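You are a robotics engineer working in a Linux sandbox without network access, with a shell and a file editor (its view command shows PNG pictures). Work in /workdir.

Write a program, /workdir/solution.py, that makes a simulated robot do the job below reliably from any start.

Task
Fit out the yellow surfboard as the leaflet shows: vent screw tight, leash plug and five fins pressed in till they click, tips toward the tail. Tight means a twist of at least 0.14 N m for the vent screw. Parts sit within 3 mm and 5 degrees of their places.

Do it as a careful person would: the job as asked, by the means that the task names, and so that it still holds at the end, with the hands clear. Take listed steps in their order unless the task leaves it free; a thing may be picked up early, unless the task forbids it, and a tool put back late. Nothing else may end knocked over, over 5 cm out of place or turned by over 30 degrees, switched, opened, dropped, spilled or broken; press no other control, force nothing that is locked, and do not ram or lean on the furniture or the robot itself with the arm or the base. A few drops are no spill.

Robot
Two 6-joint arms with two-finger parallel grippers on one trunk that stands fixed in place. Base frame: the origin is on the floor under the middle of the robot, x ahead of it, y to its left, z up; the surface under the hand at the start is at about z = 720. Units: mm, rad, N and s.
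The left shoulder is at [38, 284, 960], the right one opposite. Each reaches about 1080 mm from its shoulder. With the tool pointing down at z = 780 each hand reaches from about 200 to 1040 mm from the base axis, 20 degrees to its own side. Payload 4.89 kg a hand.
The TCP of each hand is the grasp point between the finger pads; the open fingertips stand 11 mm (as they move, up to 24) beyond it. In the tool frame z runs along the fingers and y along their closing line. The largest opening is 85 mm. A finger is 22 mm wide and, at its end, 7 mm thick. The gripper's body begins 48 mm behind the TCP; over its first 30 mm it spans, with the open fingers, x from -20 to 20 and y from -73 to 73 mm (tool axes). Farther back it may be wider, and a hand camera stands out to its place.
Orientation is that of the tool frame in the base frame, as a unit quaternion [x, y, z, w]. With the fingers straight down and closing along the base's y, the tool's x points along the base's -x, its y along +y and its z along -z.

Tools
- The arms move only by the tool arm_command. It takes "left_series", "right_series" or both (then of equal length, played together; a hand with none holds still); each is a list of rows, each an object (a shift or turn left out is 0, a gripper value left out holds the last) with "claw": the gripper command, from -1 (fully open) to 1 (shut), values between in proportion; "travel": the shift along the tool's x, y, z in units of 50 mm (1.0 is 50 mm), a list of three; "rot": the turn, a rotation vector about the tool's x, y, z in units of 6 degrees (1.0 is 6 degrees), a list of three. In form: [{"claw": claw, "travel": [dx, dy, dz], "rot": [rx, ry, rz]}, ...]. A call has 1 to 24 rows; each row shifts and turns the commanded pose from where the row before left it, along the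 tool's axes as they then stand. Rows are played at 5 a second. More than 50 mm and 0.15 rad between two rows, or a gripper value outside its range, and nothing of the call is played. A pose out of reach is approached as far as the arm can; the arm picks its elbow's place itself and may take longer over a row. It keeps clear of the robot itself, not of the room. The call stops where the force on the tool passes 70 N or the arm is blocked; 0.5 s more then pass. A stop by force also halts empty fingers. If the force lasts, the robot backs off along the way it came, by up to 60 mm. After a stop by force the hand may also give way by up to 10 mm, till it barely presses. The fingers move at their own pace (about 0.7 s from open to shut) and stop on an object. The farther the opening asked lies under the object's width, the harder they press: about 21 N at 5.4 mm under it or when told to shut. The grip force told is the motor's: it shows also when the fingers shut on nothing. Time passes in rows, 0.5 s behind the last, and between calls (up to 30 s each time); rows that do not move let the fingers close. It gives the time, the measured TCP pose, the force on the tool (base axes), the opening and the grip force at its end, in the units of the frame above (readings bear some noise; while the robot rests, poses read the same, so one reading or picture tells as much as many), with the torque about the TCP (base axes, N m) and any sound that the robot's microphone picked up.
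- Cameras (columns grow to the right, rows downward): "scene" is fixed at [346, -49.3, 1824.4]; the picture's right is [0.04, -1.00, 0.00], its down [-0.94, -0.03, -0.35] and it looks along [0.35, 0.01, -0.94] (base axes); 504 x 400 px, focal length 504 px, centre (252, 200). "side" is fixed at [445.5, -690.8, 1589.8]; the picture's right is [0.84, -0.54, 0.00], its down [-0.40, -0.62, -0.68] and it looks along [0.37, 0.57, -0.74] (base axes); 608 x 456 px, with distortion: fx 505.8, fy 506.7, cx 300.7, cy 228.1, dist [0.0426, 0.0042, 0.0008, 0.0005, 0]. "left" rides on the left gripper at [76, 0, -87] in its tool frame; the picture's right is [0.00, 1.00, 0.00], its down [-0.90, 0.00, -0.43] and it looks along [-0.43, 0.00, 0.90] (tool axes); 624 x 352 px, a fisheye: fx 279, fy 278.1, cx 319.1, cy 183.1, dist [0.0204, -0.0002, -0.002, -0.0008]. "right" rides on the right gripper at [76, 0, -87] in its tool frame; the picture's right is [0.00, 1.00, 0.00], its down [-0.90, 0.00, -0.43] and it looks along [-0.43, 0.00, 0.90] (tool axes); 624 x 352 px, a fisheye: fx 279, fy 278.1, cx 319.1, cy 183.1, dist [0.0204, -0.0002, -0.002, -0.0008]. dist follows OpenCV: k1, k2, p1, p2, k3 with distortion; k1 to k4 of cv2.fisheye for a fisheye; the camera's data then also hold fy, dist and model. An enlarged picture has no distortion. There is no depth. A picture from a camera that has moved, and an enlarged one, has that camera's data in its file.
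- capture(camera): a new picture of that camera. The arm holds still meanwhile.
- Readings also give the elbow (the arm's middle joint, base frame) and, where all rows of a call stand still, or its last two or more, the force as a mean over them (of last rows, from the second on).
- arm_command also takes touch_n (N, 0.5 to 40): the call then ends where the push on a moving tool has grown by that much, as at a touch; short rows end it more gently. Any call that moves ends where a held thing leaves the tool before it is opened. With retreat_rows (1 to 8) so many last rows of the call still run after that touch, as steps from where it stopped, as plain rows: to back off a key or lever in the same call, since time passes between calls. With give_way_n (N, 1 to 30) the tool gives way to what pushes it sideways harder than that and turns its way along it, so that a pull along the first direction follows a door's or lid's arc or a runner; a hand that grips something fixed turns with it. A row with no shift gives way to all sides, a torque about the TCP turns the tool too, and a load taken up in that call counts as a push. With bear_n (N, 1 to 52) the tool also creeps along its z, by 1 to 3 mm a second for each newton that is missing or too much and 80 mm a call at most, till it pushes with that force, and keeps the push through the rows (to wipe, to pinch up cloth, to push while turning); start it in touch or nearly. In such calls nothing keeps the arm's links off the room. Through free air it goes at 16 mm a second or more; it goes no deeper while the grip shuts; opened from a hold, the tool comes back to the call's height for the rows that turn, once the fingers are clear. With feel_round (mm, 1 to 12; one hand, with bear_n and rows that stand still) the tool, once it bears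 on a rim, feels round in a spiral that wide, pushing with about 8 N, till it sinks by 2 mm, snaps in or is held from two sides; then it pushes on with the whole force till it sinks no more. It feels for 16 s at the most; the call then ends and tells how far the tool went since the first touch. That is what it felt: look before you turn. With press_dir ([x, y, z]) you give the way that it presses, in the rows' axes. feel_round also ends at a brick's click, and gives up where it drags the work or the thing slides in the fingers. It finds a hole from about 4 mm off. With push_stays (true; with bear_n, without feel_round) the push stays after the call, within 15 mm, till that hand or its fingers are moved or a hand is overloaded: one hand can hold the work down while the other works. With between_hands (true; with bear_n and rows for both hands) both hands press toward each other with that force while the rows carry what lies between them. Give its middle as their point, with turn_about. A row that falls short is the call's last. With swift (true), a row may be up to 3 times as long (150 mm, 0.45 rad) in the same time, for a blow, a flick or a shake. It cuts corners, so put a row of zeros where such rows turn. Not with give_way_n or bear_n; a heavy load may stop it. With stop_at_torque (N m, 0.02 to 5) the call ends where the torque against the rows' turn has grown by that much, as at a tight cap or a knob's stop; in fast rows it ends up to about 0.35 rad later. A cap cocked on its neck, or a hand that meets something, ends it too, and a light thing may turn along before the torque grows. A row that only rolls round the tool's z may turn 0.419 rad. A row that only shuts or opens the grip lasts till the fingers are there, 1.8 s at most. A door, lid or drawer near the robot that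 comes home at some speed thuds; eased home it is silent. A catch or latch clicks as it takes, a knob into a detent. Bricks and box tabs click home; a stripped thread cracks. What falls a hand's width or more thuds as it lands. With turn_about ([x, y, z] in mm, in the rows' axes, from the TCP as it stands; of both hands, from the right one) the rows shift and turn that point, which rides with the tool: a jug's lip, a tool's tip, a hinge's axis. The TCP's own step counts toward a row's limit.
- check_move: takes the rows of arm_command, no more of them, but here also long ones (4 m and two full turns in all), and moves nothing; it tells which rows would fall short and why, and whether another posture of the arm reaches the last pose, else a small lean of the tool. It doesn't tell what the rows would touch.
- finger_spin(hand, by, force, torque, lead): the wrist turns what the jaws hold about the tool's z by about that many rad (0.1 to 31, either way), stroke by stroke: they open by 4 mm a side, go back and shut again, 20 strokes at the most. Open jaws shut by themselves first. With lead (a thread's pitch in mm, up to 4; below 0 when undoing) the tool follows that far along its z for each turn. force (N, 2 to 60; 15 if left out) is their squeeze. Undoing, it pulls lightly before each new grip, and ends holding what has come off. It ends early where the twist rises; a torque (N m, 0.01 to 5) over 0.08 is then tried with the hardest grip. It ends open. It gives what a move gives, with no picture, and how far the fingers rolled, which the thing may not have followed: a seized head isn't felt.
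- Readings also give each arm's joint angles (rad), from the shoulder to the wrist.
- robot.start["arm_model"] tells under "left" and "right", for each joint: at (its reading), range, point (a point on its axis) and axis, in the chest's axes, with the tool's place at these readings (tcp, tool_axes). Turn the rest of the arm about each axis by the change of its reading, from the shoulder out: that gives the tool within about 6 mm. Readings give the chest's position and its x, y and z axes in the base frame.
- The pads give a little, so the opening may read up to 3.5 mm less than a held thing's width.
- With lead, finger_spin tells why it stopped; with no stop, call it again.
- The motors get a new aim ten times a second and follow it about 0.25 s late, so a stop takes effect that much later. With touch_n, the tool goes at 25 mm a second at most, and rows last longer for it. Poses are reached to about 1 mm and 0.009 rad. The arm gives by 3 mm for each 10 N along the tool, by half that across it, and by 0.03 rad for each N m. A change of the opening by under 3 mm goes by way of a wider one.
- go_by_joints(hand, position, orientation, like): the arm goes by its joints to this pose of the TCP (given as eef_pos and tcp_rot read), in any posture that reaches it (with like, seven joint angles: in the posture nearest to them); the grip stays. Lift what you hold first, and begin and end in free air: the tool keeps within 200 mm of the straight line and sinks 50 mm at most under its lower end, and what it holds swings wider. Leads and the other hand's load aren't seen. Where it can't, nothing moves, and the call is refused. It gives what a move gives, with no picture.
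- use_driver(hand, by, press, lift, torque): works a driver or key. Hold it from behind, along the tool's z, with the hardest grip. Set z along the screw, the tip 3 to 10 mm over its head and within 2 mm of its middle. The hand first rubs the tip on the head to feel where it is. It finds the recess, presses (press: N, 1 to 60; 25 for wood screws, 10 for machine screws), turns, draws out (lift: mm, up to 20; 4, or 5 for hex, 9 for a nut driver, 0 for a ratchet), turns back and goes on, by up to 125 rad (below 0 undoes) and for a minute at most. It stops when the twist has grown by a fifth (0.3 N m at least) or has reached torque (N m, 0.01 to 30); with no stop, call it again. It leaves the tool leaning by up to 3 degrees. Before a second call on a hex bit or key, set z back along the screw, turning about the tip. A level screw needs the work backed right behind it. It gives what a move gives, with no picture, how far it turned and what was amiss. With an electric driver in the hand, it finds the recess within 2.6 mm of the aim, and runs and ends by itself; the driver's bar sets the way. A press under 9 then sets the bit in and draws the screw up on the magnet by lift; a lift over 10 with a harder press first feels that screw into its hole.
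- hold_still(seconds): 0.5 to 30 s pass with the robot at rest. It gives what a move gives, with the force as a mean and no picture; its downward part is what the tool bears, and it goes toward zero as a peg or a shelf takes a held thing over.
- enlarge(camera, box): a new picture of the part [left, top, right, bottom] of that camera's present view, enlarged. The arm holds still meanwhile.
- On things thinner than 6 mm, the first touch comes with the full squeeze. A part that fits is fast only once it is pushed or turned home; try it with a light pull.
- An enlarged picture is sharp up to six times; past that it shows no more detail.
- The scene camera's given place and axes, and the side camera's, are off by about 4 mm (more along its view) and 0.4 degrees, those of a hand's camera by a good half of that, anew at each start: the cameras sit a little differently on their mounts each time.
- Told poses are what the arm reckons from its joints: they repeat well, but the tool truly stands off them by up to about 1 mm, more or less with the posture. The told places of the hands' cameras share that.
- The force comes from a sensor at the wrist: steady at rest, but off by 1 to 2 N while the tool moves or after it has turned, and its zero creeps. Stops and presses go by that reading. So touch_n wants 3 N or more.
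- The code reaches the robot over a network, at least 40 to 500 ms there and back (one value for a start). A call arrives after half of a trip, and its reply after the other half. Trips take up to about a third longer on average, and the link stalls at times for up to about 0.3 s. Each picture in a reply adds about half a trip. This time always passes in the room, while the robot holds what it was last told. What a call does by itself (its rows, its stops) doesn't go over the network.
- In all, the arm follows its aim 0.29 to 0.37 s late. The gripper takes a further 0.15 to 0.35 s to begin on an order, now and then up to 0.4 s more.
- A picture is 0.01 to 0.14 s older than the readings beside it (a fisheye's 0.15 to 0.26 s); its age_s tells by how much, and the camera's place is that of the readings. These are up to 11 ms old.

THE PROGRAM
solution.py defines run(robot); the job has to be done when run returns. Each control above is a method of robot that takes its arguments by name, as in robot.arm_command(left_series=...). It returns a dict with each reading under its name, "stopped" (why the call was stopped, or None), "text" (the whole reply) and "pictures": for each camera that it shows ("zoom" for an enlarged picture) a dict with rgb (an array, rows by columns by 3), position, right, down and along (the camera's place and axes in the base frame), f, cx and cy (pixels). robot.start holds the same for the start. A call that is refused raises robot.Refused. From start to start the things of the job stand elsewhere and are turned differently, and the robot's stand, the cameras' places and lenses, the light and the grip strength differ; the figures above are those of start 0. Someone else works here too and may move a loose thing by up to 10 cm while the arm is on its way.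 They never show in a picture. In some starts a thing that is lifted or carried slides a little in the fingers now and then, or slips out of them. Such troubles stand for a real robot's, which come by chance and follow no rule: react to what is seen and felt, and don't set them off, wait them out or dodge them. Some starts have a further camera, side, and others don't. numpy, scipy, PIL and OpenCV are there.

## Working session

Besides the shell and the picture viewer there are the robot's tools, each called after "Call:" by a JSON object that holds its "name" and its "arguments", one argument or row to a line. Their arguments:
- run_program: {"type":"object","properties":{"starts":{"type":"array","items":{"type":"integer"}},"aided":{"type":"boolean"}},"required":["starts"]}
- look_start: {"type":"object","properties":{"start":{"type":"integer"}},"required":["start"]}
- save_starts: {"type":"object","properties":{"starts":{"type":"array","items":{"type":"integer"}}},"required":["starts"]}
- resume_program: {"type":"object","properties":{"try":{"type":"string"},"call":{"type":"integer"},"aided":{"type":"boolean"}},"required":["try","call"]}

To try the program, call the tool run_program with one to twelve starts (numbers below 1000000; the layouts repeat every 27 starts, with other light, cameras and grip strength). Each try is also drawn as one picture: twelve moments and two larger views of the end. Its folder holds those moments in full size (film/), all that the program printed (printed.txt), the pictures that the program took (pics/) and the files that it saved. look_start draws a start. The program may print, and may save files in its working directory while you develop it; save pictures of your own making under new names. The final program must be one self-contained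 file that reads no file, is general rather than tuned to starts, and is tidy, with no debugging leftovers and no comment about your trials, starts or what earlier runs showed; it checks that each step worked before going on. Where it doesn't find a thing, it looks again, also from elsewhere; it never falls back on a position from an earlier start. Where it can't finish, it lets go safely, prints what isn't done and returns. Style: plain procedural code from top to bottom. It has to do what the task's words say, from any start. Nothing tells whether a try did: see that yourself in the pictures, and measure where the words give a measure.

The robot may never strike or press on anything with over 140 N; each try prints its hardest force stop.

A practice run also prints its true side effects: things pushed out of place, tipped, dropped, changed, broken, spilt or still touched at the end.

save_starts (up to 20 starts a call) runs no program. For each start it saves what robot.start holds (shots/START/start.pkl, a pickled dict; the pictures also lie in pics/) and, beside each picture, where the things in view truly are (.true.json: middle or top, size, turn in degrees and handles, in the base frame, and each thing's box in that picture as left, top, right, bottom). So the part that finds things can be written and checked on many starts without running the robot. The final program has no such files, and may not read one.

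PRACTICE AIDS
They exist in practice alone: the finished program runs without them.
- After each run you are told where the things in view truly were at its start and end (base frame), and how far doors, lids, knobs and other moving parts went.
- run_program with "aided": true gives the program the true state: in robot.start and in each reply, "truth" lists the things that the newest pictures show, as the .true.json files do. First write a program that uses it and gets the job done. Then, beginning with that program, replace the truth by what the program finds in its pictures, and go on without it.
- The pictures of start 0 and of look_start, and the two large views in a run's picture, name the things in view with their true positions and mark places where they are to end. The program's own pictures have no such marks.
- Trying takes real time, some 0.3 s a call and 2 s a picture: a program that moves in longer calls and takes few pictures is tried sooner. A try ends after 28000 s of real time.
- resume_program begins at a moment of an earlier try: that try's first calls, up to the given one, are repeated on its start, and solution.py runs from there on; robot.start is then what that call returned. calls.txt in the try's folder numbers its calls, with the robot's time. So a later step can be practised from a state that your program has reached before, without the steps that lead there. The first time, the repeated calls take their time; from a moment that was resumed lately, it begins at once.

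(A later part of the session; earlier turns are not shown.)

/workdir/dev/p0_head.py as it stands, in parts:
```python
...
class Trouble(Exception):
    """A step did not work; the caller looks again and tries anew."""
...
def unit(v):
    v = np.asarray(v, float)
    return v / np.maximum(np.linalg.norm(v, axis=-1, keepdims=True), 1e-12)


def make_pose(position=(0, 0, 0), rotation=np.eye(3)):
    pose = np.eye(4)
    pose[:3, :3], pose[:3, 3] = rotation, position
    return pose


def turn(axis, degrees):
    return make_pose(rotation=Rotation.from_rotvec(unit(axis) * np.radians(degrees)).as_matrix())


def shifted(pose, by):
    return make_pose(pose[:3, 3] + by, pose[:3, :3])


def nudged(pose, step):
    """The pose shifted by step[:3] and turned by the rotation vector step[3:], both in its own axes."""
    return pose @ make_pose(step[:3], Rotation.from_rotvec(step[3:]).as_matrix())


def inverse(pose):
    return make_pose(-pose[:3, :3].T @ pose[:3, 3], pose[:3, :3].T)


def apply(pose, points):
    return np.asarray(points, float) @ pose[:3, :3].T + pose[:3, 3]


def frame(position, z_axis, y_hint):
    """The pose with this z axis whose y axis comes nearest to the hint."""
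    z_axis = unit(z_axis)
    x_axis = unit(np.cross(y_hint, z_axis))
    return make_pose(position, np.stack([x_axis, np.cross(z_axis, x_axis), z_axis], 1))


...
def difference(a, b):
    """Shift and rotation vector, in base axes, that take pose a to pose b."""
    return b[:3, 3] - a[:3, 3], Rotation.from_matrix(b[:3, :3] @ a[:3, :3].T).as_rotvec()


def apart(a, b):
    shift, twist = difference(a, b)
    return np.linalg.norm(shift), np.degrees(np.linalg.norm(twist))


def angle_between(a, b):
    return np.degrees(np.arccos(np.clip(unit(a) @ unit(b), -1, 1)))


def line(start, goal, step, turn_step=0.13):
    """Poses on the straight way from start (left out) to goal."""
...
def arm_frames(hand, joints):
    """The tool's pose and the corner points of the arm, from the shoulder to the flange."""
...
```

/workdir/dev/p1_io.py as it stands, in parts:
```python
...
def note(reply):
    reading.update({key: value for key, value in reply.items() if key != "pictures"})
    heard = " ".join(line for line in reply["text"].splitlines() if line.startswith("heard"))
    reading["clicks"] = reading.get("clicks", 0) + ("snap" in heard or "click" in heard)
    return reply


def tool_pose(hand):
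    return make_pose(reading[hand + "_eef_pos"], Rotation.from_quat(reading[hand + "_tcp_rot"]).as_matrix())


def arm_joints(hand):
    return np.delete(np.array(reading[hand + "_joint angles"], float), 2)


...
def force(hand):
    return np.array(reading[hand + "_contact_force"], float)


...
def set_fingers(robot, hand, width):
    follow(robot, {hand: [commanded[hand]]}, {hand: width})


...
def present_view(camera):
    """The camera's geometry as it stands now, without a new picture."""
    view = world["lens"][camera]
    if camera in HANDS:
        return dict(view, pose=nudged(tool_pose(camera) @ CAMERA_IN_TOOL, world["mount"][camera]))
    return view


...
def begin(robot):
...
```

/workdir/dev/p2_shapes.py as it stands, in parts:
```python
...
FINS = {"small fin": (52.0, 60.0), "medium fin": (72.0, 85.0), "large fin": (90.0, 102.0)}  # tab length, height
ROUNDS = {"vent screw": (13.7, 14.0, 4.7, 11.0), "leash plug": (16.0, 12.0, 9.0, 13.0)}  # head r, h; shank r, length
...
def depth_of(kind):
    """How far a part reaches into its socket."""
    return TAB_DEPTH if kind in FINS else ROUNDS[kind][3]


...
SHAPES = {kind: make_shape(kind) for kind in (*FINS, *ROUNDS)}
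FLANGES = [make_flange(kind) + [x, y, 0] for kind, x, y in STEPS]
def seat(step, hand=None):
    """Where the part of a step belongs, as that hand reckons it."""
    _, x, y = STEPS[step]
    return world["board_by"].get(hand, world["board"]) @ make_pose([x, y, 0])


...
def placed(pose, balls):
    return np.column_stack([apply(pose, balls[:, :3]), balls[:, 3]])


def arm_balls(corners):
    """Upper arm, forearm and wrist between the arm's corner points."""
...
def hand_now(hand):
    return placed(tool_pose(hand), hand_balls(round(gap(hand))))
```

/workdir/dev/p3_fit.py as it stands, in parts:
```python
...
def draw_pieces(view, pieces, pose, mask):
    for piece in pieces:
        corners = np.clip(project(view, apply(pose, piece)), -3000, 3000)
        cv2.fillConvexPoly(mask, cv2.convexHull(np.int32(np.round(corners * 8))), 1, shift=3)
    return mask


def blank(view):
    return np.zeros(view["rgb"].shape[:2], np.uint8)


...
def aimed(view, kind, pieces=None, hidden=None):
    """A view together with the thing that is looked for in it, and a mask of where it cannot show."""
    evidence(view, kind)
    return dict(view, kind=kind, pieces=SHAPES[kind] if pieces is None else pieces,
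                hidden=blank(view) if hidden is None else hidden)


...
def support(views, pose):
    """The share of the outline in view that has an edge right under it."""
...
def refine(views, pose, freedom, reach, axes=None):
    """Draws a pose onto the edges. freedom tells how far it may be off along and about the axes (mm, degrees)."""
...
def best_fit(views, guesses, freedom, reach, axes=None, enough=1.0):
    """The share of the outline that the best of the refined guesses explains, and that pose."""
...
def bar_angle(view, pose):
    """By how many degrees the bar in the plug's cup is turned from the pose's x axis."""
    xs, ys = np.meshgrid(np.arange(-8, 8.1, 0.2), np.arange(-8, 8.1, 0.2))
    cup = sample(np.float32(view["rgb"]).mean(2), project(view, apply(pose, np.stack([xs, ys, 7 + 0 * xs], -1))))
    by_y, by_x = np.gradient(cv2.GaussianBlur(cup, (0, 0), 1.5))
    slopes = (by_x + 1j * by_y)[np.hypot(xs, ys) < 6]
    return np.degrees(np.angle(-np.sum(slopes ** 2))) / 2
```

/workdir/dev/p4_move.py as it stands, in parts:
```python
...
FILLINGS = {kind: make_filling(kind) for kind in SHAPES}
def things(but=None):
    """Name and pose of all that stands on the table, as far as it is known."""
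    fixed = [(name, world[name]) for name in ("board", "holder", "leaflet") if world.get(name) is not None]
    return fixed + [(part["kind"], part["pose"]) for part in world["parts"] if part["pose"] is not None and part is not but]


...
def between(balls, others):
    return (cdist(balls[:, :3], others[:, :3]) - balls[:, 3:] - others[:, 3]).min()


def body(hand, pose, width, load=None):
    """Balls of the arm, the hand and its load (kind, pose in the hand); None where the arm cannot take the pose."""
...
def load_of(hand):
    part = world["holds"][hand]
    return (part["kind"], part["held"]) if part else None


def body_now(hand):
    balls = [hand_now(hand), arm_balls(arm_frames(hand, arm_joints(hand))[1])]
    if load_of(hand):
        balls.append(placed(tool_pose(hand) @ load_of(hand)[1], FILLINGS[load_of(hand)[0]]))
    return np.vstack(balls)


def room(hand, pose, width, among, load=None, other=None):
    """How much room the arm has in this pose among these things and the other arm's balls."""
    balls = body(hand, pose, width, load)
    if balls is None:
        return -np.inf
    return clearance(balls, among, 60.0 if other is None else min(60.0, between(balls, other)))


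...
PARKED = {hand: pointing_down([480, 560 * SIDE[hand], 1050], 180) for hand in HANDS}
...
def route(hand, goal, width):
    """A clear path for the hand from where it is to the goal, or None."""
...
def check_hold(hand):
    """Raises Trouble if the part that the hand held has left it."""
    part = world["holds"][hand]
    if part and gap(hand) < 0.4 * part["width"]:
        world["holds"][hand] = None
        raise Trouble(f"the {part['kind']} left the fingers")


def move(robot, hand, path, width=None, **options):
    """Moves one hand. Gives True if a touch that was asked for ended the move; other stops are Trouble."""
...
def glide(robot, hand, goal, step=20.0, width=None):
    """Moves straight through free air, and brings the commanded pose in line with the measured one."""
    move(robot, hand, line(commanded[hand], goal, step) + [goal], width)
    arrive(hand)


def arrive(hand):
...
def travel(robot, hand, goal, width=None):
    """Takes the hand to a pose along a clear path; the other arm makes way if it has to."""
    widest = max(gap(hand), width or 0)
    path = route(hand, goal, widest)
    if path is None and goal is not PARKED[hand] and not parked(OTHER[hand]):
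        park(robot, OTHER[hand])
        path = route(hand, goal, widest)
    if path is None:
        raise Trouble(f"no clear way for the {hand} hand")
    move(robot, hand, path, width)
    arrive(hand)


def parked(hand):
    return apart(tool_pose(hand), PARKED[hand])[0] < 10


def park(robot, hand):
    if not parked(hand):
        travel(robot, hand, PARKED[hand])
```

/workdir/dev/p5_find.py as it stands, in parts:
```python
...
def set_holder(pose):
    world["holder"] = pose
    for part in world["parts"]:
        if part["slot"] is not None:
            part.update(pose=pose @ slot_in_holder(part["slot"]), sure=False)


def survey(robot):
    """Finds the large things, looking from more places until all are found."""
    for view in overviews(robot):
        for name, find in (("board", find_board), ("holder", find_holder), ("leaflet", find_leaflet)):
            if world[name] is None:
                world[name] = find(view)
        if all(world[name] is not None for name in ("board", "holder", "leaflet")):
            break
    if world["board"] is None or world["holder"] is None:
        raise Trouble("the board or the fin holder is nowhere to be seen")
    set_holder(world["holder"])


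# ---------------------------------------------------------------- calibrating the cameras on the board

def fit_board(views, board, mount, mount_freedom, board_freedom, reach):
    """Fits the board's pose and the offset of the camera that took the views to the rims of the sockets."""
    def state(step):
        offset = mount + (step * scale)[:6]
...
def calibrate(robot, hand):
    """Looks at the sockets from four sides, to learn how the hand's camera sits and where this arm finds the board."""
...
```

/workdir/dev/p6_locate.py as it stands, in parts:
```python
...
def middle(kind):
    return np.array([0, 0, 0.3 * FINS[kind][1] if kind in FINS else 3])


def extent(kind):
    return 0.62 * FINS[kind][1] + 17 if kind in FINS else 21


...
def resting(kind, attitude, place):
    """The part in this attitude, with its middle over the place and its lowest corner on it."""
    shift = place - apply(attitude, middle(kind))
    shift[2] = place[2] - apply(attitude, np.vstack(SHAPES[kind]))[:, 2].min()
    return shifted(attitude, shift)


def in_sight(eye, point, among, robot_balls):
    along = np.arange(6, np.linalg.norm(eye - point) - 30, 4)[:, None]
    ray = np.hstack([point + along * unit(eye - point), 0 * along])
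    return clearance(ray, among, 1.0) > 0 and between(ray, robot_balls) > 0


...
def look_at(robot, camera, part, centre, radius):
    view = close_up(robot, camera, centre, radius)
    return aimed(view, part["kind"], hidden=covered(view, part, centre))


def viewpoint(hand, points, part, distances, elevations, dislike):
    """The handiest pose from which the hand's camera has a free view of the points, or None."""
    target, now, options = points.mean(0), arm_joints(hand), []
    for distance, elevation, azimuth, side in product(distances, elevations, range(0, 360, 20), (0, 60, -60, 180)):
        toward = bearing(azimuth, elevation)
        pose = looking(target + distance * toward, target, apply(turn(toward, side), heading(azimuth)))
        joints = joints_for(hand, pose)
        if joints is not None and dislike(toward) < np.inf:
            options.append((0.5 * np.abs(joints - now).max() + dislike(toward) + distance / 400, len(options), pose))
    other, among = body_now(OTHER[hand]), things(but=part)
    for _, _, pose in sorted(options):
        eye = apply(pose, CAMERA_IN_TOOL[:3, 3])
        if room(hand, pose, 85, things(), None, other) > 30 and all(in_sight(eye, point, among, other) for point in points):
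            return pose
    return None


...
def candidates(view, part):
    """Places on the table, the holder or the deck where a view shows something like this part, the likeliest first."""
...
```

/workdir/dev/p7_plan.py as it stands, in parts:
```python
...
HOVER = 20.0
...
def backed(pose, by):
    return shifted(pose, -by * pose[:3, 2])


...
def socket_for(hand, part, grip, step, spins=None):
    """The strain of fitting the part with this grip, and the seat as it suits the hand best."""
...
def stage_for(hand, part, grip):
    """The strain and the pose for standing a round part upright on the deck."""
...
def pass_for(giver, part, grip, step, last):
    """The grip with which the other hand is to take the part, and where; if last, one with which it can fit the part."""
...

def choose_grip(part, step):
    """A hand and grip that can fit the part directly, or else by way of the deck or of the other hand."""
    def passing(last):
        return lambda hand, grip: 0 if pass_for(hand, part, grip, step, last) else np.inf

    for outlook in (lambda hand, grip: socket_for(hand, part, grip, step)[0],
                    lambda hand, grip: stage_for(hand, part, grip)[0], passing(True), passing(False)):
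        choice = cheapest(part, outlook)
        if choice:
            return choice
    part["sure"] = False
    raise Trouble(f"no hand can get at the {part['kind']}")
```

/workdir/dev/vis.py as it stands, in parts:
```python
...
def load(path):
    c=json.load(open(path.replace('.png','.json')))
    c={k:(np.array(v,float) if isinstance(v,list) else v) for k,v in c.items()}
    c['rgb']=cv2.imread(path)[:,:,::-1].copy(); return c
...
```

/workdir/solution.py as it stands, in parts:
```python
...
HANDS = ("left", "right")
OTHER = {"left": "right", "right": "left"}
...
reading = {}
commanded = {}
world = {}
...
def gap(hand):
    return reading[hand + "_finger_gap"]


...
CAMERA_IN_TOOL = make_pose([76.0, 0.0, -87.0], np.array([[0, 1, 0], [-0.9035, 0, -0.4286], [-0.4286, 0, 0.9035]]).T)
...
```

```bash
cd /workdir && python3 - <<'E'
p='dev/p4_move.py'; s=open(p).read()
s=s.replace('''    return (part["kind"], part["held"]) if part else None


def body_now(hand):
    balls = [hand_now(hand), arm_balls(arm_frames(hand, arm_joints(hand))[1])]
    if load_of(hand):
        balls.append(placed(tool_pose(hand) @ load_of(hand)[1], FILLINGS[load_of(hand)[0]]))
    return np.vstack(balls)
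''','''    return (part["kind"], inverse(part["grip"]["pose"])) if part else None


def held_pose(hand):
    return tool_pose(hand) @ load_of(hand)[1]


def body_now(hand, with_load=True):
    balls = [hand_now(hand), arm_balls(arm_frames(hand, arm_joints(hand))[1])]
    if with_load and load_of(hand):
        balls.append(placed(held_pose(hand), FILLINGS[load_of(hand)[0]]))
    return np.vstack(balls)
''')
s=s.replace('''    if part and gap(hand) < 0.4 * part["width"]:
        world["holds"][hand] = None
''','''    if part and gap(hand) < 0.3 * part["gap"]:
        world["holds"][hand] = None
        part.update(pose=None, sure=False)
''')
s=s.replace('''    widest = max(gap(hand), width or 0)
    path = route(hand, goal, widest)
    if path is None and goal is not PARKED[hand] and not parked(OTHER[hand]):
        park(robot, OTHER[hand])
        path = route(hand, goal, widest)
    if path is None:
''','''    widest, other = max(gap(hand), width or 0), OTHER[hand]
    there = body(hand, goal, widest, load_of(hand))
    if there is None:
        raise Trouble(f"the {hand} hand cannot get there")
    yields = not world["holds"][other] and not parked(other) and goal is not PARKED[hand]
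    path = None if between(there, body_now(other)) < (80 if yields else 3) else route(hand, goal, widest)
    if path is None and yields:
        park(robot, other)
        path = route(hand, goal, widest)
    if path is None:
''')
open(p,'w').write(s)

p='dev/p6_locate.py'; s=open(p).read()
s=s.replace('''    other, among = body_now(OTHER[hand]), things(but=part)
    for _, _, pose in sorted(options):
        eye = apply(pose, CAMERA_IN_TOOL[:3, 3])
        if room(hand, pose, 85, things(), None, other) > 30 and all(in_sight(eye, point, among, other) for point in points):
''','''    other, bare, among = body_now(OTHER[hand]), body_now(OTHER[hand], False), things(but=part)
    for _, _, pose in sorted(options):
        eye = apply(pose, CAMERA_IN_TOOL[:3, 3])
        if all(in_sight(eye, point, among, bare) for point in points) and room(hand, pose, 85, things(), None, other) > 30:
''')
open(p,'w').write(s)
E
cat > dev/p8_handle.py <<'E'


# ---------------------------------------------------------------- picking, setting down and passing on

def holding(part):
    return next((hand for hand in HANDS if world["holds"][hand] is part), None)


def settle(robot, hand, goal, tolerance=0.5):
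    """Moves to a pose nearby, and tries again while the hand lands too far beside it."""
    for attempt in range(4):
        glide(robot, hand, goal, 10)
        if np.linalg.norm(difference(tool_pose(hand), goal)[0][:2]) < tolerance + 0.1 * attempt:
            break


def feel_way(robot, hand, goal, touch, step=5.0):
    """Moves straight and slowly. Gives True if a touch ended the move."""
    return move(robot, hand, line(commanded[hand], goal, step) + [goal], touch_n=touch)


def confirm(robot, hand, part):
    """A last look at the part with the camera of the hand that is about to take it."""
    centre = apply(part["pose"], middle(part["kind"]))
    view = look_at(robot, hand, part, centre, extent(part["kind"]) + 10)
    pose = refine([view], part["pose"], [2, 2, 0.2, 0.3, 0.3, 0.3], 3, make_pose(centre, view["pose"][:3, :3]))
    if support([view], pose) < 0.35 or apart(pose, part["pose"])[0] > 4:
        part["sure"] = False
        raise Trouble(f"the {part['kind']} is not where it was seen")
    part["pose"] = pose


def grasp(robot, hand, part, grip):
    """Brings the open fingers round the part and shuts them."""
    travel(robot, hand, backed(part["pose"] @ grip["pose"], 50), grip["open"])
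    confirm(robot, hand, part)
    tool = part["pose"] @ grip["pose"]
    part["sure"] = False
    part["failures"][hand, grip["style"]] = part["failures"].get((hand, grip["style"]), 0) + 0.3
    glide(robot, hand, backed(tool, 35))
    if feel_way(robot, hand, tool, 6) and apart(tool_pose(hand), tool)[0] > 3:
        glide(robot, hand, backed(tool, 50))
        raise Trouble(f"the fingers met something on their way to the {part['kind']}")
    arrive(hand)
    set_fingers(robot, hand, 0)
    if not max(1.0, grip["width"] - 6) < gap(hand) < grip["width"] + 4:
        let_go(robot, hand, grip)
        raise Trouble(f"the fingers missed the {part['kind']}")


def take_over(hand, part, grip):
    part.update(pose=None, slot=None, grip=grip, gap=gap(hand))
    world["holds"][hand] = part


def let_go(robot, hand, grip):
    """Opens the fingers and draws them back."""
    world["holds"][hand] = None
    set_fingers(robot, hand, grip["open"])
    glide(robot, hand, backed(commanded[hand], 50))


def pick(robot, part, step):
    hand, grip = choose_grip(part, step)
    grasp(robot, hand, part, grip)
    pose = part["pose"]
    if feel_way(robot, hand, shifted(commanded[hand], 25 * Z), 15):
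        let_go(robot, hand, grip)
        raise Trouble(f"the {part['kind']} does not come free")
    take_over(hand, part, grip)
    check_hold(hand)


def set_down(robot, hand, part, pose):
    """Lowers the part until it touches, and lets go."""
    grip = part["grip"]
    travel(robot, hand, shifted(pose, HOVER * Z) @ grip["pose"])
    feel_way(robot, hand, shifted(pose, -8 * Z) @ grip["pose"], 4, 2.5)
    part.update(pose=held_pose(hand), sure=False)
    let_go(robot, hand, grip)


def watch(robot, hand, part, points, elevations):
    """Puts the other hand where its camera sees these points from another side than this hand's camera does."""
    def dislike(toward):
        crossing = np.linalg.norm(np.cross(toward, own))
        return 3 * (1 - crossing) + 2 * (1 - abs(toward @ face)) * (part["kind"] in FINS)

    own = unit(present_view(hand)["pose"][:3, 3] - points.mean(0))
    face = held_pose(hand)[:3, 1]
    pose = viewpoint(OTHER[hand], points, part, (280, 360, 450, 560), elevations, dislike)
    if pose is None:
        raise Trouble(f"no clear view of the {part['kind']} in the hand")
    travel(robot, OTHER[hand], pose, 85)


def registered(view, hand, part, pose):
    """The view, turned so that the sockets show just where this hand finds them."""
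    hidden = view["hidden"].copy()
    for kind, place in [(part["kind"], pose)] + [(other["kind"], other["pose"]) for other in world["parts"] if other["fitted"]]:
        hidden |= cv2.dilate(draw_pieces(view, SHAPES[kind], place, blank(view)), np.ones((11, 11)))
    _, mount, share = fit_board([aimed(view, "socket", FLANGES, hidden)], world["board_by"][hand], world["mount"][view["camera"]],
                                [0, 0, 0, 0.4, 0.4, 0], np.zeros(6), 3.5)
    return dict(view, pose=nudged(view["told"], mount)) if share > 0.4 else view


def both_views(robot, hand, part, pose, socket=None):
    """Close pictures of the part by both hands' cameras; with a socket, that is in them too."""
    centre, radius = apply(pose, middle(part["kind"])), extent(part["kind"]) + 10
    if socket is None:
        return [look_at(robot, camera, part, centre, radius) for camera in HANDS]
    drop = (socket[:3, 3] - pose[:3, 3]) / 2
    return [registered(look_at(robot, camera, part, centre + drop, radius + np.linalg.norm(drop)), hand, part, pose)
            for camera in HANDS]


def sight(robot, hand, part, socket=None):
    """Measures how the part sits in the fingers."""
    guess, grip = held_pose(hand), part["grip"]
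    views = both_views(robot, hand, part, guess, socket)
    pads = tool_pose(hand) @ make_pose([0, 0, 14])
    slides = [(0, 0, 0)] + sorted(product((0, -7, 7), (0, 7, 14), (0, -12, 12)), key=np.linalg.norm)[1:]
    guesses = [pads @ make_pose([x, 0, z]) @ turn(Y, pitch) @ inverse(pads) @ guess for x, z, pitch in slides]
    share, pose = best_fit(views, guesses, [5, 1.2, 5, 2, 8, 2], 4, pads, 0.65)
    if share < 0.45:
        raise Trouble(f"the {part['kind']} cannot be made out in the fingers")
    if part["kind"] in ROUNDS:
        pose = frame(pose[:3, 3], pose[:3, 2], guess[:3, 1])
    if part["kind"] == "leash plug" and socket is not None:
        pose = pose @ turn(Z, bar_angle(views[HANDS.index(hand)], pose))
    part["grip"] = dict(grip, pose=inverse(pose) @ tool_pose(hand))


def hand_over(robot, giver, part, step):
    """Passes the part to the other hand."""
    taker = OTHER[giver]
    for measured in (False, True):
        plan = pass_for(giver, part, part["grip"], step, True) or pass_for(giver, part, part["grip"], step, False)
        if plan is None:
            raise Trouble(f"the other hand cannot take the {part['kind']}")
        taken, pose = plan
        travel(robot, giver, pose @ part["grip"]["pose"])
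        if not measured:
            watch(robot, giver, part, apply(pose, middle(part["kind"]))[None], (0, 20, 40, 60))
            sight(robot, giver, part)
    part["pose"] = held_pose(giver)
    try:
        grasp(robot, taker, part, taken)
    finally:
        part["pose"] = None
    grip = part["grip"]
    take_over(taker, part, taken)
    let_go(robot, giver, grip)


# ---------------------------------------------------------------- fitting

def height_over(pose, socket):
    return pose[2, 3] - socket[2, 3]


def seat_turns(hand, part, step):
    """The turns about the socket's axis with which the part may sit."""
    if part["kind"] == "vent screw":
        return [np.degrees(np.arctan2(*(inverse(seat(step, hand)) @ held_pose(hand))[1::-1, 0]))]
    return (0,) if part["kind"] in FINS else (0, 180)


def line_up(robot, hand, part, step):
    """Brings the part close over its socket, guided by both cameras. Gives the seat."""
    depth = depth_of(part["kind"])
    socket = socket_for(hand, part, part["grip"], step)[1]
    travel(robot, hand, shifted(socket, (depth + HOVER) * Z) @ part["grip"]["pose"])
    watch(robot, hand, part, socket[:3, 3] + np.outer([3, HOVER], Z), (25, 35, 48))
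    for lift in (HOVER / 2, 3):
        sight(robot, hand, part, socket)
        cost, socket = socket_for(hand, part, part["grip"], step, seat_turns(hand, part, step))
        if cost == np.inf:
            raise Trouble(f"the {part['kind']} sits badly in the fingers")
        goal = shifted(socket, (depth + lift) * Z) @ part["grip"]["pose"]
        if apart(tool_pose(hand), goal)[1] > 15:
            travel(robot, hand, shifted(goal, (HOVER - lift) * Z))
        settle(robot, hand, goal, 0.5 if lift < 5 else 2)
    return socket


def enter(robot, hand, part, socket):
    """Lowers the part into its socket, feeling for the opening if it lands on the rim."""
    depth = depth_of(part["kind"])
    feel_way(robot, hand, shifted(commanded[hand], -(depth + 6) * Z), 4, 1.5)
    if height_over(held_pose(hand), socket) > depth - 1.2:
        move(robot, hand, [commanded[hand]] * 5, bear_n=9, feel_round=4, press_dir=(-tool_pose(hand)[2, :3]).tolist())
    if height_over(held_pose(hand), socket) > depth - 1.2:
        glide(robot, hand, shifted(commanded[hand], HOVER * Z))
        raise Trouble(f"the {part['kind']} does not find its socket")


def press(robot, hand, lowest):
    """Presses down ever harder until there is a click. The tool goes no lower than this."""
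    clicks = reading["clicks"]
    for push in (18, 30, 44):
        room_below = tool_pose(hand)[2, 3] - lowest
        if reading["clicks"] == clicks and room_below > 0:
            feel_way(robot, hand, shifted(commanded[hand], -(room_below + 0.55 * push) * Z), min(push, 40), 1.5)
    move(robot, hand, [tool_pose(hand)] * 2)


def inspect(robot, hand, part, socket):
    """Measures a part that has been let go in its socket."""
    views = both_views(robot, hand, part, socket, socket)
    guesses = [shifted(socket, share * depth_of(part["kind"]) * Z) for share in (0, 0.4, 0.8)]
    share, pose = best_fit(views, guesses, [1, 1, 4, 2, 4, 1], 3, enough=0.7)
    if share < 0.45:
        raise Trouble(f"the {part['kind']} cannot be made out in its socket")
    part.update(pose=pose, sure=True)
    return apart(pose, socket)[0] < 2 and apart(pose, socket)[1] < 4


def tighten(robot, hand):
    """Turns the screw between the fingers until it is tight."""
    try:
        for _ in range(5):
            reply = note(robot.finger_spin(hand=hand, by=20, lead=1.5, torque=0.2))
            if "torque asked for" in reply["text"]:
                return True
            if "hold nothing" in reply["text"]:
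                break
        return False
    finally:
        commanded[hand] = tool_pose(hand)


def insert(robot, hand, part, step):
    """Fits the part that the hand holds."""
    socket = line_up(robot, hand, part, step)
    clicks, grip = reading["clicks"], part["grip"]
    enter(robot, hand, part, socket)
    world["holds"][hand] = None
    part.update(pose=socket, sure=False)
    if part["kind"] == "vent screw":
        fast = tighten(robot, hand)
    else:
        if reading["clicks"] == clicks:
            press(robot, hand, (socket @ grip["pose"])[2, 3] - 3)
        fast = reading["clicks"] > clicks
    let_go(robot, hand, grip)
    part["fitted"] = inspect(robot, hand, part, socket) and fast
E
cat > dev/p9_run.py <<'E'


# ---------------------------------------------------------------- the job

def advance(robot, part, step):
    """Does the next thing that brings the part nearer to being fitted."""
    hand = holding(part)
    if hand is None:
        (locate if part["slot"] is None else locate_in_holder)(robot, part)
        pick(robot, part, step)
    elif socket_for(hand, part, part["grip"], step)[0] < np.inf:
        insert(robot, hand, part, step)
    else:
        place = stage_for(hand, part, part["grip"])[1]
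        if place is None:
            hand_over(robot, hand, part, step)
        else:
            set_down(robot, hand, part, place)


def prepare(robot):
    survey(robot)
    for hand in HANDS:
        calibrate(robot, hand)


def run(robot):
    begin(robot)
    prepare(robot)
    for step, part in enumerate(world["parts"]):
        for _ in range(9):
            try:
                advance(robot, part, step)
            except Trouble as trouble:
                print(f"{part['kind']}: {trouble}; trying anew")
            if part["fitted"]:
                break
        else:
            break
    for hand in HANDS:
        park(robot, hand)
    print([part["fitted"] for part in world["parts"]])
E
python3 - <<'E'
p='/workdir/dev/p7_plan.py'; s=open(p).read()
print(s[s.index('def choose_grip'):])
E
cat runs/016_start18/printed.txt | cut -c1-400 | head -40; tail -5 runs/016_start18/calls.txt | cut -c1-200
```

```text
def choose_grip(part, step):
    """A hand and grip that can fit the part directly, or else by way of the deck or of the other hand."""
    def passing(last):
        return lambda hand, grip: 0 if pass_for(hand, part, grip, step, last) else np.inf

    for outlook in (lambda hand, grip: socket_for(hand, part, grip, step)[0],
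                    lambda hand, grip: stage_for(hand, part, grip)[0], passing(True), passing(False)):
        choice = cheapest(part, outlook)
        if choice:
            return choice
    part["sure"] = False
    raise Trouble(f"no hand can get at the {part['kind']}")

grip 277.7 [589.6, 31.6, 755.8] F [0.0, -1.2, 1.4] T [0.16, 0.04, 0.0] gap 31.6 32.4 []
lifted 279.7 [590.0, 31.8, 835.7] F [0.5, -1.0, 0.1] T [0.12, 0.11, -0.01] gap 31.6 32.9 []
carried 282.6 [780.7, 30.4, 825.2] F [-0.4, -0.6, -3.4] T [0.09, -0.12, -0.02] gap 31.6 33.0 []
   reg left [-0.49 -0.32] 1.0
   reg right [-0.75 -0.47] 1.0
   sight plug off seat [ 0.89 -1.84 20.41] [-0.   1.4  1.9] vs guess [ 0.99 -1.19  0.21] (np.float64(0.9428571428571428), 105)
   truth [([781.0, 30.0, 802.0], -90.0, 1)]
CHECKPOINT plug_hover 289.2
touch [-0.1 -0.2  4.8] F [-0.11, -0.23, -3.88] [0.6, 0.8, -0.2] T [-0.11, 0.13, 0.01] gap 31.6 ["left joints allow a turn about the tool's z of: [1.92, -4.014]", 'stopped in row 10 (left hand): the force on the tool changed by as much as was asked; the ']
push [-0.1 -0.2  4.8] F [0.12, 1.03, 2.05] [0.5, 1.1, 2.4] T [-0.15, 0.13, 0.0] gap 31.6 ["left joints allow a turn about the tool's z of: [1.92, -4.014]"]
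push [-0.1 -0.3  4.8] F [-2.94, 0.98, 4.76] [-2.9, 0.7, 4.8] T [0.03, 0.16, 0.02] gap 31.6 ["left joints allow a turn about the tool's z of: [1.92, -4.014]"]
push [-0.1 -0.5  4.2] F [-3.68, 1.21, 7.31] [-3.9, 1.1, 7.7] T [0.04, 0.18, 0.0] gap 31.6 ["left joints allow a turn about the tool's z of: [1.92, -4.014]"]
push [-0.1 -0.5  3.8] F [-4.52, 1.91, 9.29] [-4.5, 2.2, 9.6] T [-0.06, 0.2, 0.0] gap 31.6 ["left joints allow a turn about the tool's z of: [1.92, -4.014]"]
push [-0.  -0.6  3.3] F [-4.55, 2.35, 11.29] [-4.5, 2.3, 11.5] T [-0.04, 0.3, 0.01] gap 31.6 ["left joints allow a turn about the tool's z of: [1.92, -4.014]"]
push [-0.  -0.4  2.7] F [-5.07, 2.62, 13.01] [-5.5, 2.8, 13.0] T [-0.04, 0.25, 0.01] gap 31.6 ["left joints allow a turn about the tool's z of: [1.92, -4.014]"]
push [-0.  -0.4  0.9] F [-4.68, 2.4, 12.33] [-4.8, 2.4, 12.7] T [-0.03, 0.32, 0.01] gap 31.6 ["left joints allow a turn about the tool's z of: [1.92, -4.014]"]
push [-0.  -0.4  0.9] F [-5.26, 2.57, 14.01] [-5.2, 2.6, 13.9] T [-0.04, 0.36, 0.01] gap 31.6 ["left joints allow a turn about the tool's z of: [1.92, -4.014]"]
push [-0.  -0.4  0.9] F [-6.29, 2.92, 17.58] [-6.0, 2.8, 17.8] T [0.04, 0.45, 0.0] gap 31.6 ["left joints allow a turn about the tool's z of: [1.92, -4.014]"]
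push [ 0.  -0.5  0.9] F [-6.57, 3.19, 19.63] [-6.4, 3.0, 19.5] T [0.03, 0.48, -0.02] gap 31.6 ["left joints allow a turn about the tool's z of: [1.92, -4.014]"]
push [ 0.  -0.5  0.9] F [-7.3, 3.57, 23.37] [-7.4, 3.6, 23.5] T [0.03, 0.53, -0.01] gap 31.6 ["left joints allow a turn about the tool's z of: [1.92, -4.014]"]
push [ 0.  -0.4  0.8] F [-7.63, 3.89, 25.35] [-7.6, 3.7, 25.4] T [0.05, 0.6, -0.01] gap 31.6 ["left joints allow a turn about the tool's z of: [1.92, -4.014]"]
push [ 0.1 -0.4  0.8] F [-8.05, 4.23, 28.48] [-8.2, 4.3, 28.6] T [0.04, 0.7, 0.0] gap 31.6 ["left joints allow a turn about the tool's z of: [1.92, -4.014]"]
push [ 0.1 -0.5  0.8] F [-8.47, 4.48, 30.39] [-8.5, 4.4, 30.4] T [0.05, 0.76, 0.0] gap 31.6 ["left joints allow a turn about the tool's z of: [1.92, -4.014]"]
   reg left [-0.67 -0.3 ] 0.83
   reg right [-0.67 -0.36] 1.0
   sight plug3 off seat [ 0.18 -0.45  0.87] [-0.2  0.   4.7] vs guess [0.1  0.02 0.04] (np.float64(0.8653846153846154), 104)
   truth [([780.0, 32.0, 782.0], -90.0, 0)]
CHECKPOINT plug_touch 311.3
63.36662197113037 {'arm_command': [25, 55.99387311935425], 'enlarge': [4, 6.648053884506226]}
85 308.6 s arm_command
86 309.9 s arm_command
87 311.3 s arm_command
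88 311.5 s enlarge
89 311.8 s enlarge
```

```bash
cd /workdir && df -h . | tail -1 && cat > dev/log.py <<'E'


import pickle, time, os, glob, traceback
LOG={'n':0,'calls':0,'t0':time.time()}
def r1(v,k=1): return np.round(np.asarray(v,float),k).tolist()
def pp(T): return 'None' if T is None else f"{r1(T[:3,3])} yaw{np.degrees(np.arctan2(T[1,0],T[0,0])):.0f} tilt{angle_between(T[:3,2],Z):.1f}"
def say(*a): print(f"[{reading.get('time',0):.0f}s #{LOG['calls']}]",*a,flush=True)
def truth_of(kind,near=None):
    T=[t for t in reading.get('truth',[]) if t['name']==kind]
    if near is not None and T: T=[min(T,key=lambda t:np.linalg.norm(np.array(t['centre'])-near))]
    return ' TRUE '+str([(t['centre'],t['yaw'],t.get('tilt')) for t in T]) if T else ''
def slim(v):
    v={k:x for k,x in v.items() if k!='evidence'}
    for k in ('rgb','hidden'):
        if k in v: v[k]=cv2.imencode('.png',v[k])[1]
    return v
def dump(tag,views,**extra):
    LOG['n']+=1; name=f"v{LOG['n']:03d}_{tag}"
    pickle.dump(dict(views=[slim(v) for v in views],tools={h:tool_pose(h) for h in HANDS},gaps={h:gap(h) for h in HANDS},**extra),open(name+'.pkl','wb')); return name
def extra_text(): return [l[:170] for l in reading['text'].split('\n') if l and not l.startswith(('left_','right_','chest','time','left joints','right joints'))]
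def wrap(name,before=None,after=None):
    f=globals()[name]
    def g(*a,**k):
        t=time.process_time(); s=before(*a,**k) if before else None
        r=f(*a,**k)
        if after: after(r,s,time.process_time()-t,*a,**k)
        return r
    globals()[name]=g
def caller(): return [f.name for f in traceback.extract_stack() if f.name not in ('g','caller','<lambda>') and not f.name.startswith('a_')][-1]
def a_fit(r,s,dt,views,guesses,*a,**k):
    n=dump(caller(),views,guesses=guesses,result=r,args=a,kw=k)
    say('  fit',n,f'share {r[0]:.2f}',pp(r[1]),'vs guess',r1(difference(guesses[0],r[1])[0]) if r[1] is not None else '',r1(np.degrees(difference(guesses[0],r[1])[1])) if r[1] is not None else '',f'{dt:.1f}s',truth_of(views[0]['kind'],r[1][:3,3]) if r[1] is not None else '')
wrap('best_fit',after=a_fit)
def a_cal(r,s,dt,views,*a,**k):
    if len(views)>1: say('  board',pp(r[0]),'mount',r1(r[1]*[1,1,1,57,57,57],2),f'share {r[2]:.2f}',len(views))
    else: LOG.setdefault('reg',[]).append((views[0]['camera'][0],r1((r[1]-a[1])[3:5]*np.linalg.norm(views[0]['pose'][:3,3]-LOG.get('at',a[0][:3,3]))),round(r[2],2)))
wrap('fit_board',after=a_cal)
def b_both(robot,hand,part,pose,socket=None): LOG['reg']=[]; LOG['at']=pose[:3,3]
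wrap('both_views',b_both,lambda r,s,dt,*a,**k: LOG['reg'] and say('  reg',LOG['reg']))
wrap('survey',after=lambda r,s,dt,*a:say('survey',[pp(world[n]) for n in ('board','holder','leaflet')],[pp(p['pose']) for p in world['parts'][:2]],f'{dt:.1f}s'))
wrap('choose_grip',after=lambda r,s,dt,part,step:say('grip',part['kind'],r[0],r[1]['style'],f"cost {r[1]['cost']:.1f} tilt {angle_between((part['pose']@r[1]['pose'])[:3,2],-Z):.0f} at",r1(apply(r[1]['pose'],12*Z)),f'{dt:.1f}s'))
def a_route(r,s,dt,hand,goal,*a):
    if r is None or dt>2: say('  route',hand,pp(goal),None if r is None else len(r),f'{dt:.1f}s')
wrap('route',after=a_route)
def a_support(r,s,dt,views,pose):
    if caller()=='confirm':
        part=LOG['part']; say('  confirm',dump('confirm',views,guesses=[part['pose']],result=(r,pose)),f'share {r:.2f}',r1(difference(part['pose'],pose)[0]),truth_of(part['kind'],pose[:3,3]))
wrap('support',after=a_support)
def state(hand):
    part=LOG.get('part'); s=''
    if part and 'grip' in part and LOG.get('socket') is not None: s='off '+str(r1((tool_pose(hand)@inverse(part['grip']['pose']))[:3,3]-LOG['socket'][:3,3]))
    return f"{s} F{r1(force(hand),0)} gap {gap(hand)} {reading[hand+'_grasp_force']}N clicks {reading['clicks']}"
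def a_follow(r,s,dt,robot,paths,widths=None,**o):
    h=list(paths)[0]; T=[t for t in extra_text() if 'changed by as much' not in t]
    if o or r or T: say('  ',caller(),h,o.get('touch_n',o),'STOP' if r else '',state(h),T or '')
wrap('follow',after=a_follow)
wrap('take_over',after=lambda r,s,dt,hand,part,grip:say('  holds',hand,state(hand)))
def a_line(r,s,dt,robot,hand,part,step): LOG['socket']=r; say('  lined up',hand,state(hand))
wrap('line_up',after=a_line)
wrap('bar_angle',after=lambda r,s,dt,*a:say(f'  bar {r:.1f}'))
wrap('watch',after=lambda r,s,dt,robot,hand,part,points,e:say('  watch from',r1(present_view(OTHER[hand])['pose'][:3,3]-points.mean(0),0),f'{dt:.1f}s'))
for _n in ('insert','set_down','hand_over'): wrap(_n,before=lambda robot,hand,part,*a,_n=_n:say(_n,hand,part['kind']))
def b_adv(robot,part,step):
    LOG['part']=part; LOG['socket']=None
    pickle.dump(dict(world=dict(world,lens={c:{k:x for k,x in v.items() if k!='evidence'} for c,v in world['lens'].items()}),commanded=dict(commanded),clicks=reading['clicks']),open(f"ck{LOG['calls']:03d}.ck",'wb'))
    say('-- step',step,part['kind'],f"real {time.time()-LOG['t0']:.0f}s")
wrap('advance',before=b_adv,after=lambda r,s,dt,robot,part,step:part['fitted'] and say('== FITTED',step))
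class Proxy:
    def __init__(s,robot): s.r=robot; s.start=robot.start; s.Refused=robot.Refused
    def __getattr__(s,n):
        def f(**k):
            LOG['calls']+=1; r=getattr(s.r,n)(**k)
            if n=='finger_spin': note(dict(r,text='')); say('  spin',state(k['hand']),[l[:200] for l in r['text'].split('\n') if l and not l.startswith(('left_','right_','chest','time','left joints','right joints'))])
            return r
        return f
_run=run; RESUME=None
def run(robot):
    robot=Proxy(robot)
    if RESUME:
        d=pickle.load(open(glob.glob(f'/workdir/runs/{RESUME[0]:03d}_*/ck{RESUME[1]:03d}.ck')[0],'rb')); LOG['calls']=RESUME[1]
        def _begin(robot): note(robot.start); world.update(d['world']); commanded.update(d['commanded']); reading['clicks']=d['clicks']
        globals().update(begin=_begin,prepare=lambda robot:None)
    try: _run(robot)
    finally: say('END real',round(time.time()-LOG['t0']))
E
python3 - <<'E'
p='/workdir/dev/p9_run.py'; s=open(p).read()
s=s.replace('''        for _ in range(9):
            try:
                advance(robot, part, step)
            except Trouble as trouble:
                print(f"{part['kind']}: {trouble}; trying anew")
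            if part["fitted"]:
                break
        else:
            break
''','''        troubles = 0
        while not part["fitted"] and troubles < 3:
            try:
                advance(robot, part, step)
            except Trouble as trouble:
                troubles += 1
                print(f"{part['kind']}: {trouble}; trying anew")
        if not part["fitted"]:
            break
''')
open(p,'w').write(s)
p='/workdir/dev/p8_handle.py'; s=open(p).read()
s=s.replace('''    part["fitted"] = inspect(robot, hand, part, socket) and fast
''','''    part["fitted"] = inspect(robot, hand, part, socket) and fast
    if not part["fitted"]:
        raise Trouble(f"the {part['kind']} is not home")
''')
open(p,'w').write(s)
p='/workdir/dev/p5_find.py'; s=open(p).read()
s=s.replace('''    set_holder(world["holder"])


# ----''','''    set_holder(world["holder"])
    for part in world["parts"]:
        if part["kind"] in ROUNDS:
            for place in candidates(view, part)[:1]:
                part["pose"] = resting(part["kind"], turn(Z, 0), place - 12 * Z)


# ----''')
open(p,'w').write(s)
E
dev/mk log
```

```text
/dev/vda        252G  1.8G   80G   3% /
1795 solution.py
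```

Call:
{"name": "run_program", "arguments": {
  "starts": [2,5],
  "aided": true
}}

```text
start 2: the program ran to its end; ended at 782 s after 256 calls; force stops 0; side effects: none; picture: runs/019_start2/film.png
truly, at the start (base frame, mm): large fin middle [815.0, -164.0, 786.0], turned -97.0 degrees; large fin middle [766.0, -157.0, 786.0], turned -97.0 degrees; medium fin middle [716.0, -150.0, 777.0], turned -97.0 degrees; medium fin middle [667.0, -143.0, 777.0], turned -97.0 degrees; small fin middle [617.0, -136.0, 765.0], turned -97.0 degrees; leash plug middle [617.0, 55.0, 732.0], turned -109.0 degrees; vent screw middle [888.0, -135.0, 732.0], turned -132.0 degrees; fin holder middle [714.0, -171.0, 731.0], turned -97.0 degrees
truly, at the end (base frame, mm): large fin middle [815.0, -164.0, 786.0], turned -97.0 degrees; large fin middle [925.0, 265.0, 826.0], turned -90.0 degrees; medium fin middle [682.0, 141.0, 818.0], turned -90.0 degrees; medium fin middle [878.0, 141.0, 818.0], turned -90.0 degrees; small fin middle [780.0, 112.0, 805.0], turned -90.0 degrees; leash plug middle [780.0, 32.0, 781.0], turned -90.0 degrees; vent screw middle [780.0, 270.0, 783.0], turned 111.0 degrees
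80838340109, 0.9644029245166111]} STOP off [3.1, 2.7, -0.9] F[-5.0, -0.0, 1.0] gap 6.0 39.7N clicks 5 ['the left tool went since the first touch: [1.4, 1.4, -13.9]', 'heard: snap', 'stopped in row 5 (left hand): it sank and bears again, or is held from two sides; the commanded pose is now the measured one']
[626s #200]   reg [('l', [0.4, -0.2], np.float64(0.99)), ('r', [0.7, -0.9], np.float64(0.8))]
[626s #200]   fit v031_inspect share 0.50 [925.5, 270.1, 780.4] yaw-91 tilt1.0 vs guess [1.5, 0.3, -1.7] [-1.0, -0.0, -1.3] 0.3s  TRUE [([925.0, 265.0, 826.0], -90.0, 0)]
large fin: the large fin is not home; trying anew
[626s #200] -- step 5 large fin real 968s
[626s #200] grip large fin left faces cost 0.6 tilt 1 at [2.8, 0.0, 32.4] 0.0s
[638s #204]   confirm v032_confirm share 0.32 [0.2, 0.3, -0.1]  TRUE [([925.0, 265.0, 826.0], -90.0, 0)]
large fin: the large fin is not where it was seen; trying anew
[638s #204] -- step 5 large fin real 981s
[644s #208]   fit v033_examine share 0.48 [926.3, 269.7, 785.8] yaw-87 tilt2.9 vs guess [-0.2, -5.2, -18.7] [6.0, 62.6, -168.5] 0.7s  TRUE [([925.0, 265.0, 826.0], -90.0, 0)]
[659s #214]   fit v034_examine share 0.47 [919.6, 283.0, 872.1] yaw91 tilt146.2 vs guess [-7.8, 14.7, 70.0] [141.1, 13.5, 15.2] 1.1s  TRUE [([925.0, 265.0, 826.0], -90.0, 0)]
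[680s #222]   fit v035_examine share 0.12 [968.3, 281.6, 754.2] yaw180 tilt135.5 vs guess [15.7, 8.0, 8.3] [-21.2, 27.8, 13.6] 0.9s  TRUE [([925.0, 265.0, 826.0], -90.0, 0)]
[691s #226]   fit v036_examine share 0.08 [967.8, 398.2, 746.9] yaw-59 tilt77.1 vs guess [-15.2, 1.2, -18.2] [-153.0, -40.7, 29.4] 0.6s  TRUE [([925.0, 265.0, 826.0], -90.0, 0)]
[710s #233]   fit v037_examine share 0.12 [990.7, 291.5, 653.9] yaw80 tilt32.3 vs guess [-32.0, 10.9, -25.9] [43.7, 133.9, 20.7] 1.0s  TRUE [([925.0, 265.0, 826.0], -90.0, 0)]
[719s #237]   fit v038_examine share 0.38 [935.1, 279.1, 776.4] yaw-86 tilt11.2 vs guess [-9.6, -11.8, 15.6] [-10.1, -28.1, -11.7] 1.0s  TRUE [([925.0, 265.0, 826.0], -90.0, 0)]
[748s #247]   fit v039_examine share 0.50 [926.7, 270.3, 782.2] yaw-88 tilt2.2 vs guess [-4.6, -13.7, -10.9] [-9.8, -63.5, 142.3] 1.2s  TRUE [([925.0, 265.0, 826.0], -90.0, 0)]
[770s #254]   fit v040_examine share 0.17 [959.3, 433.6, 790.2] yaw12 tilt121.0 vs guess [-39.6, 38.2, 52.0] [51.7, -62.6, 115.1] 1.2s  TRUE [([925.0, 265.0, 826.0], -90.0, 0)]
large fin: the large fin is nowhere to be seen; trying anew
[True, True, True, True, True, np.False_, False]
[782s #256] END real 1259

start 5: the program ran to its end; ended at 696 s after 234 calls; force stops 0; side effects: none; picture: runs/019_start5/film.png
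truly, at the start (base frame, mm): large fin middle [894.0, 1.0, 786.0], turned -92.0 degrees; large fin middle [844.0, 3.0, 786.0], turned -92.0 degrees; medium fin middle [794.0, 5.0, 777.0], turned -92.0 degrees; medium fin middle [744.0, 7.0, 777.0], turned -92.0 degrees; small fin middle [694.0, 10.0, 765.0], turned -92.0 degrees; leash plug middle [636.0, -203.0, 732.0], turned 81.0 degrees; vent screw middle [627.0, 68.0, 732.0], turned 122.0 degrees
truly, at the end (base frame, mm): large fin middle [895.0, 1.0, 786.0], turned -92.0 degrees; large fin middle [845.0, 3.0, 786.0], turned -92.0 degrees; medium fin middle [795.0, 5.0, 777.0], turned -92.0 degrees; medium fin middle [828.0, 241.0, 819.0], turned -90.0 degrees; small fin middle [730.0, 212.0, 805.0], turned -90.0 degrees; leash plug middle [730.0, 132.0, 780.0], turned 90.0 degrees; vent screw middle [730.0, 370.0, 783.0], turned 75.0 degrees; wind scoop middle [651.0, -799.0, 775.0], turned 90.0 degrees; wind scoop middle [726.0, -799.0, 775.0], turned 90.0 degrees
43.0], -91.0, 2)]
[498s #154]   lined up left off [0.1, -0.3, 16.6] F[0.0, -0.0, 1.0] gap 5.9 39.4N clicks 2
[500s #155]    move left 4 STOP off [0.4, -0.1, 12.7] F[0.0, 0.0, 0.0] gap 5.9 39.1N clicks 2 
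[503s #156]    move left 18 STOP off [0.7, 0.1, 12.5] F[0.0, -0.0, 1.0] gap 5.9 39.3N clicks 2 
[506s #157]    move left 30 STOP off [1.1, 0.3, 12.5] F[-0.0, 0.0, 3.0] gap 5.9 38.5N clicks 2 
[510s #158]    move left 40 STOP off [1.8, 0.7, 12.5] F[0.0, 0.0, 3.0] gap 5.9 39.2N clicks 2 
[514s #163]   reg [('l', [0.2, -0.0], np.float64(0.98)), ('r', [-0.1, 1.8], np.float64(0.9))]
[514s #163]   fit v024_inspect share 0.39 [828.0, 247.0, 782.9] yaw-90 tilt0.9 vs guess [-1.3, 0.3, 0.7] [-0.1, 0.9, -0.2] 0.3s  TRUE [([828.0, 241.0, 819.0], -90.0, 0)]
medium fin: the medium fin cannot be made out in its socket; trying anew
[514s #163] -- step 3 medium fin real 742s
[530s #169]   fit v025_examine share 0.33 [817.1, 231.1, 806.0] yaw-105 tilt25.1 vs guess [-11.9, -4.5, -49.5] [-120.7, 17.6, 18.0] 0.9s  TRUE [([828.0, 241.0, 819.0], -90.0, 0)]
[546s #175]   fit v026_examine share 0.45 [834.2, 242.4, 785.4] yaw-89 tilt4.4 vs guess [2.6, 5.0, 8.2] [-10.3, -14.8, 8.2] 0.7s  TRUE [([828.0, 241.0, 819.0], -90.0, 0)]
[565s #183]   fit v027_examine share 0.52 [834.3, 245.6, 782.8] yaw-90 tilt4.4 vs guess [-1.3, -9.4, 1.5] [-19.0, -6.5, -10.7] 0.8s  TRUE [([828.0, 241.0, 819.0], -90.0, 0)]
[580s #190]   fit v028_examine share 0.54 [831.8, 245.7, 785.1] yaw-87 tilt2.8 vs guess [2.2, -6.2, -8.1] [-17.1, -5.7, -7.8] 0.7s  TRUE [([828.0, 241.0, 819.0], -90.0, 0)]
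[597s #197]   fit v029_examine share 0.50 [833.3, 244.2, 783.1] yaw-90 tilt4.8 vs guess [4.6, -6.7, -7.1] [-20.2, -6.3, -10.7] 0.8s  TRUE [([828.0, 241.0, 819.0], -90.0, 0)]
medium fin: the medium fin is nowhere to be seen; trying anew
[616s #203] -- step 3 medium fin real 908s
[629s #209]   fit v030_examine share 0.53 [832.8, 245.9, 782.9] yaw-89 tilt3.7 vs guess [2.2, -5.0, -4.3] [-18.8, -6.0, -9.6] 0.7s  TRUE [([828.0, 241.0, 819.0], -90.0, 0)]
[647s #217]   fit v031_examine share 0.51 [833.9, 245.5, 784.3] yaw-88 tilt4.5 vs guess [-0.9, -2.4, 5.1] [-2.5, -9.9, -9.1] 0.6s  TRUE [([828.0, 241.0, 819.0], -90.0, 0)]
[661s #224]   fit v032_examine share 0.54 [831.8, 245.7, 785.6] yaw-87 tilt2.9 vs guess [2.2, -6.2, -7.6] [-17.3, -5.8, -7.7] 0.7s  TRUE [([828.0, 241.0, 819.0], -90.0, 0)]
medium fin: the medium fin is nowhere to be seen; trying anew
[True, True, True, False, False, False, False]
[696s #234] END real 1011
```

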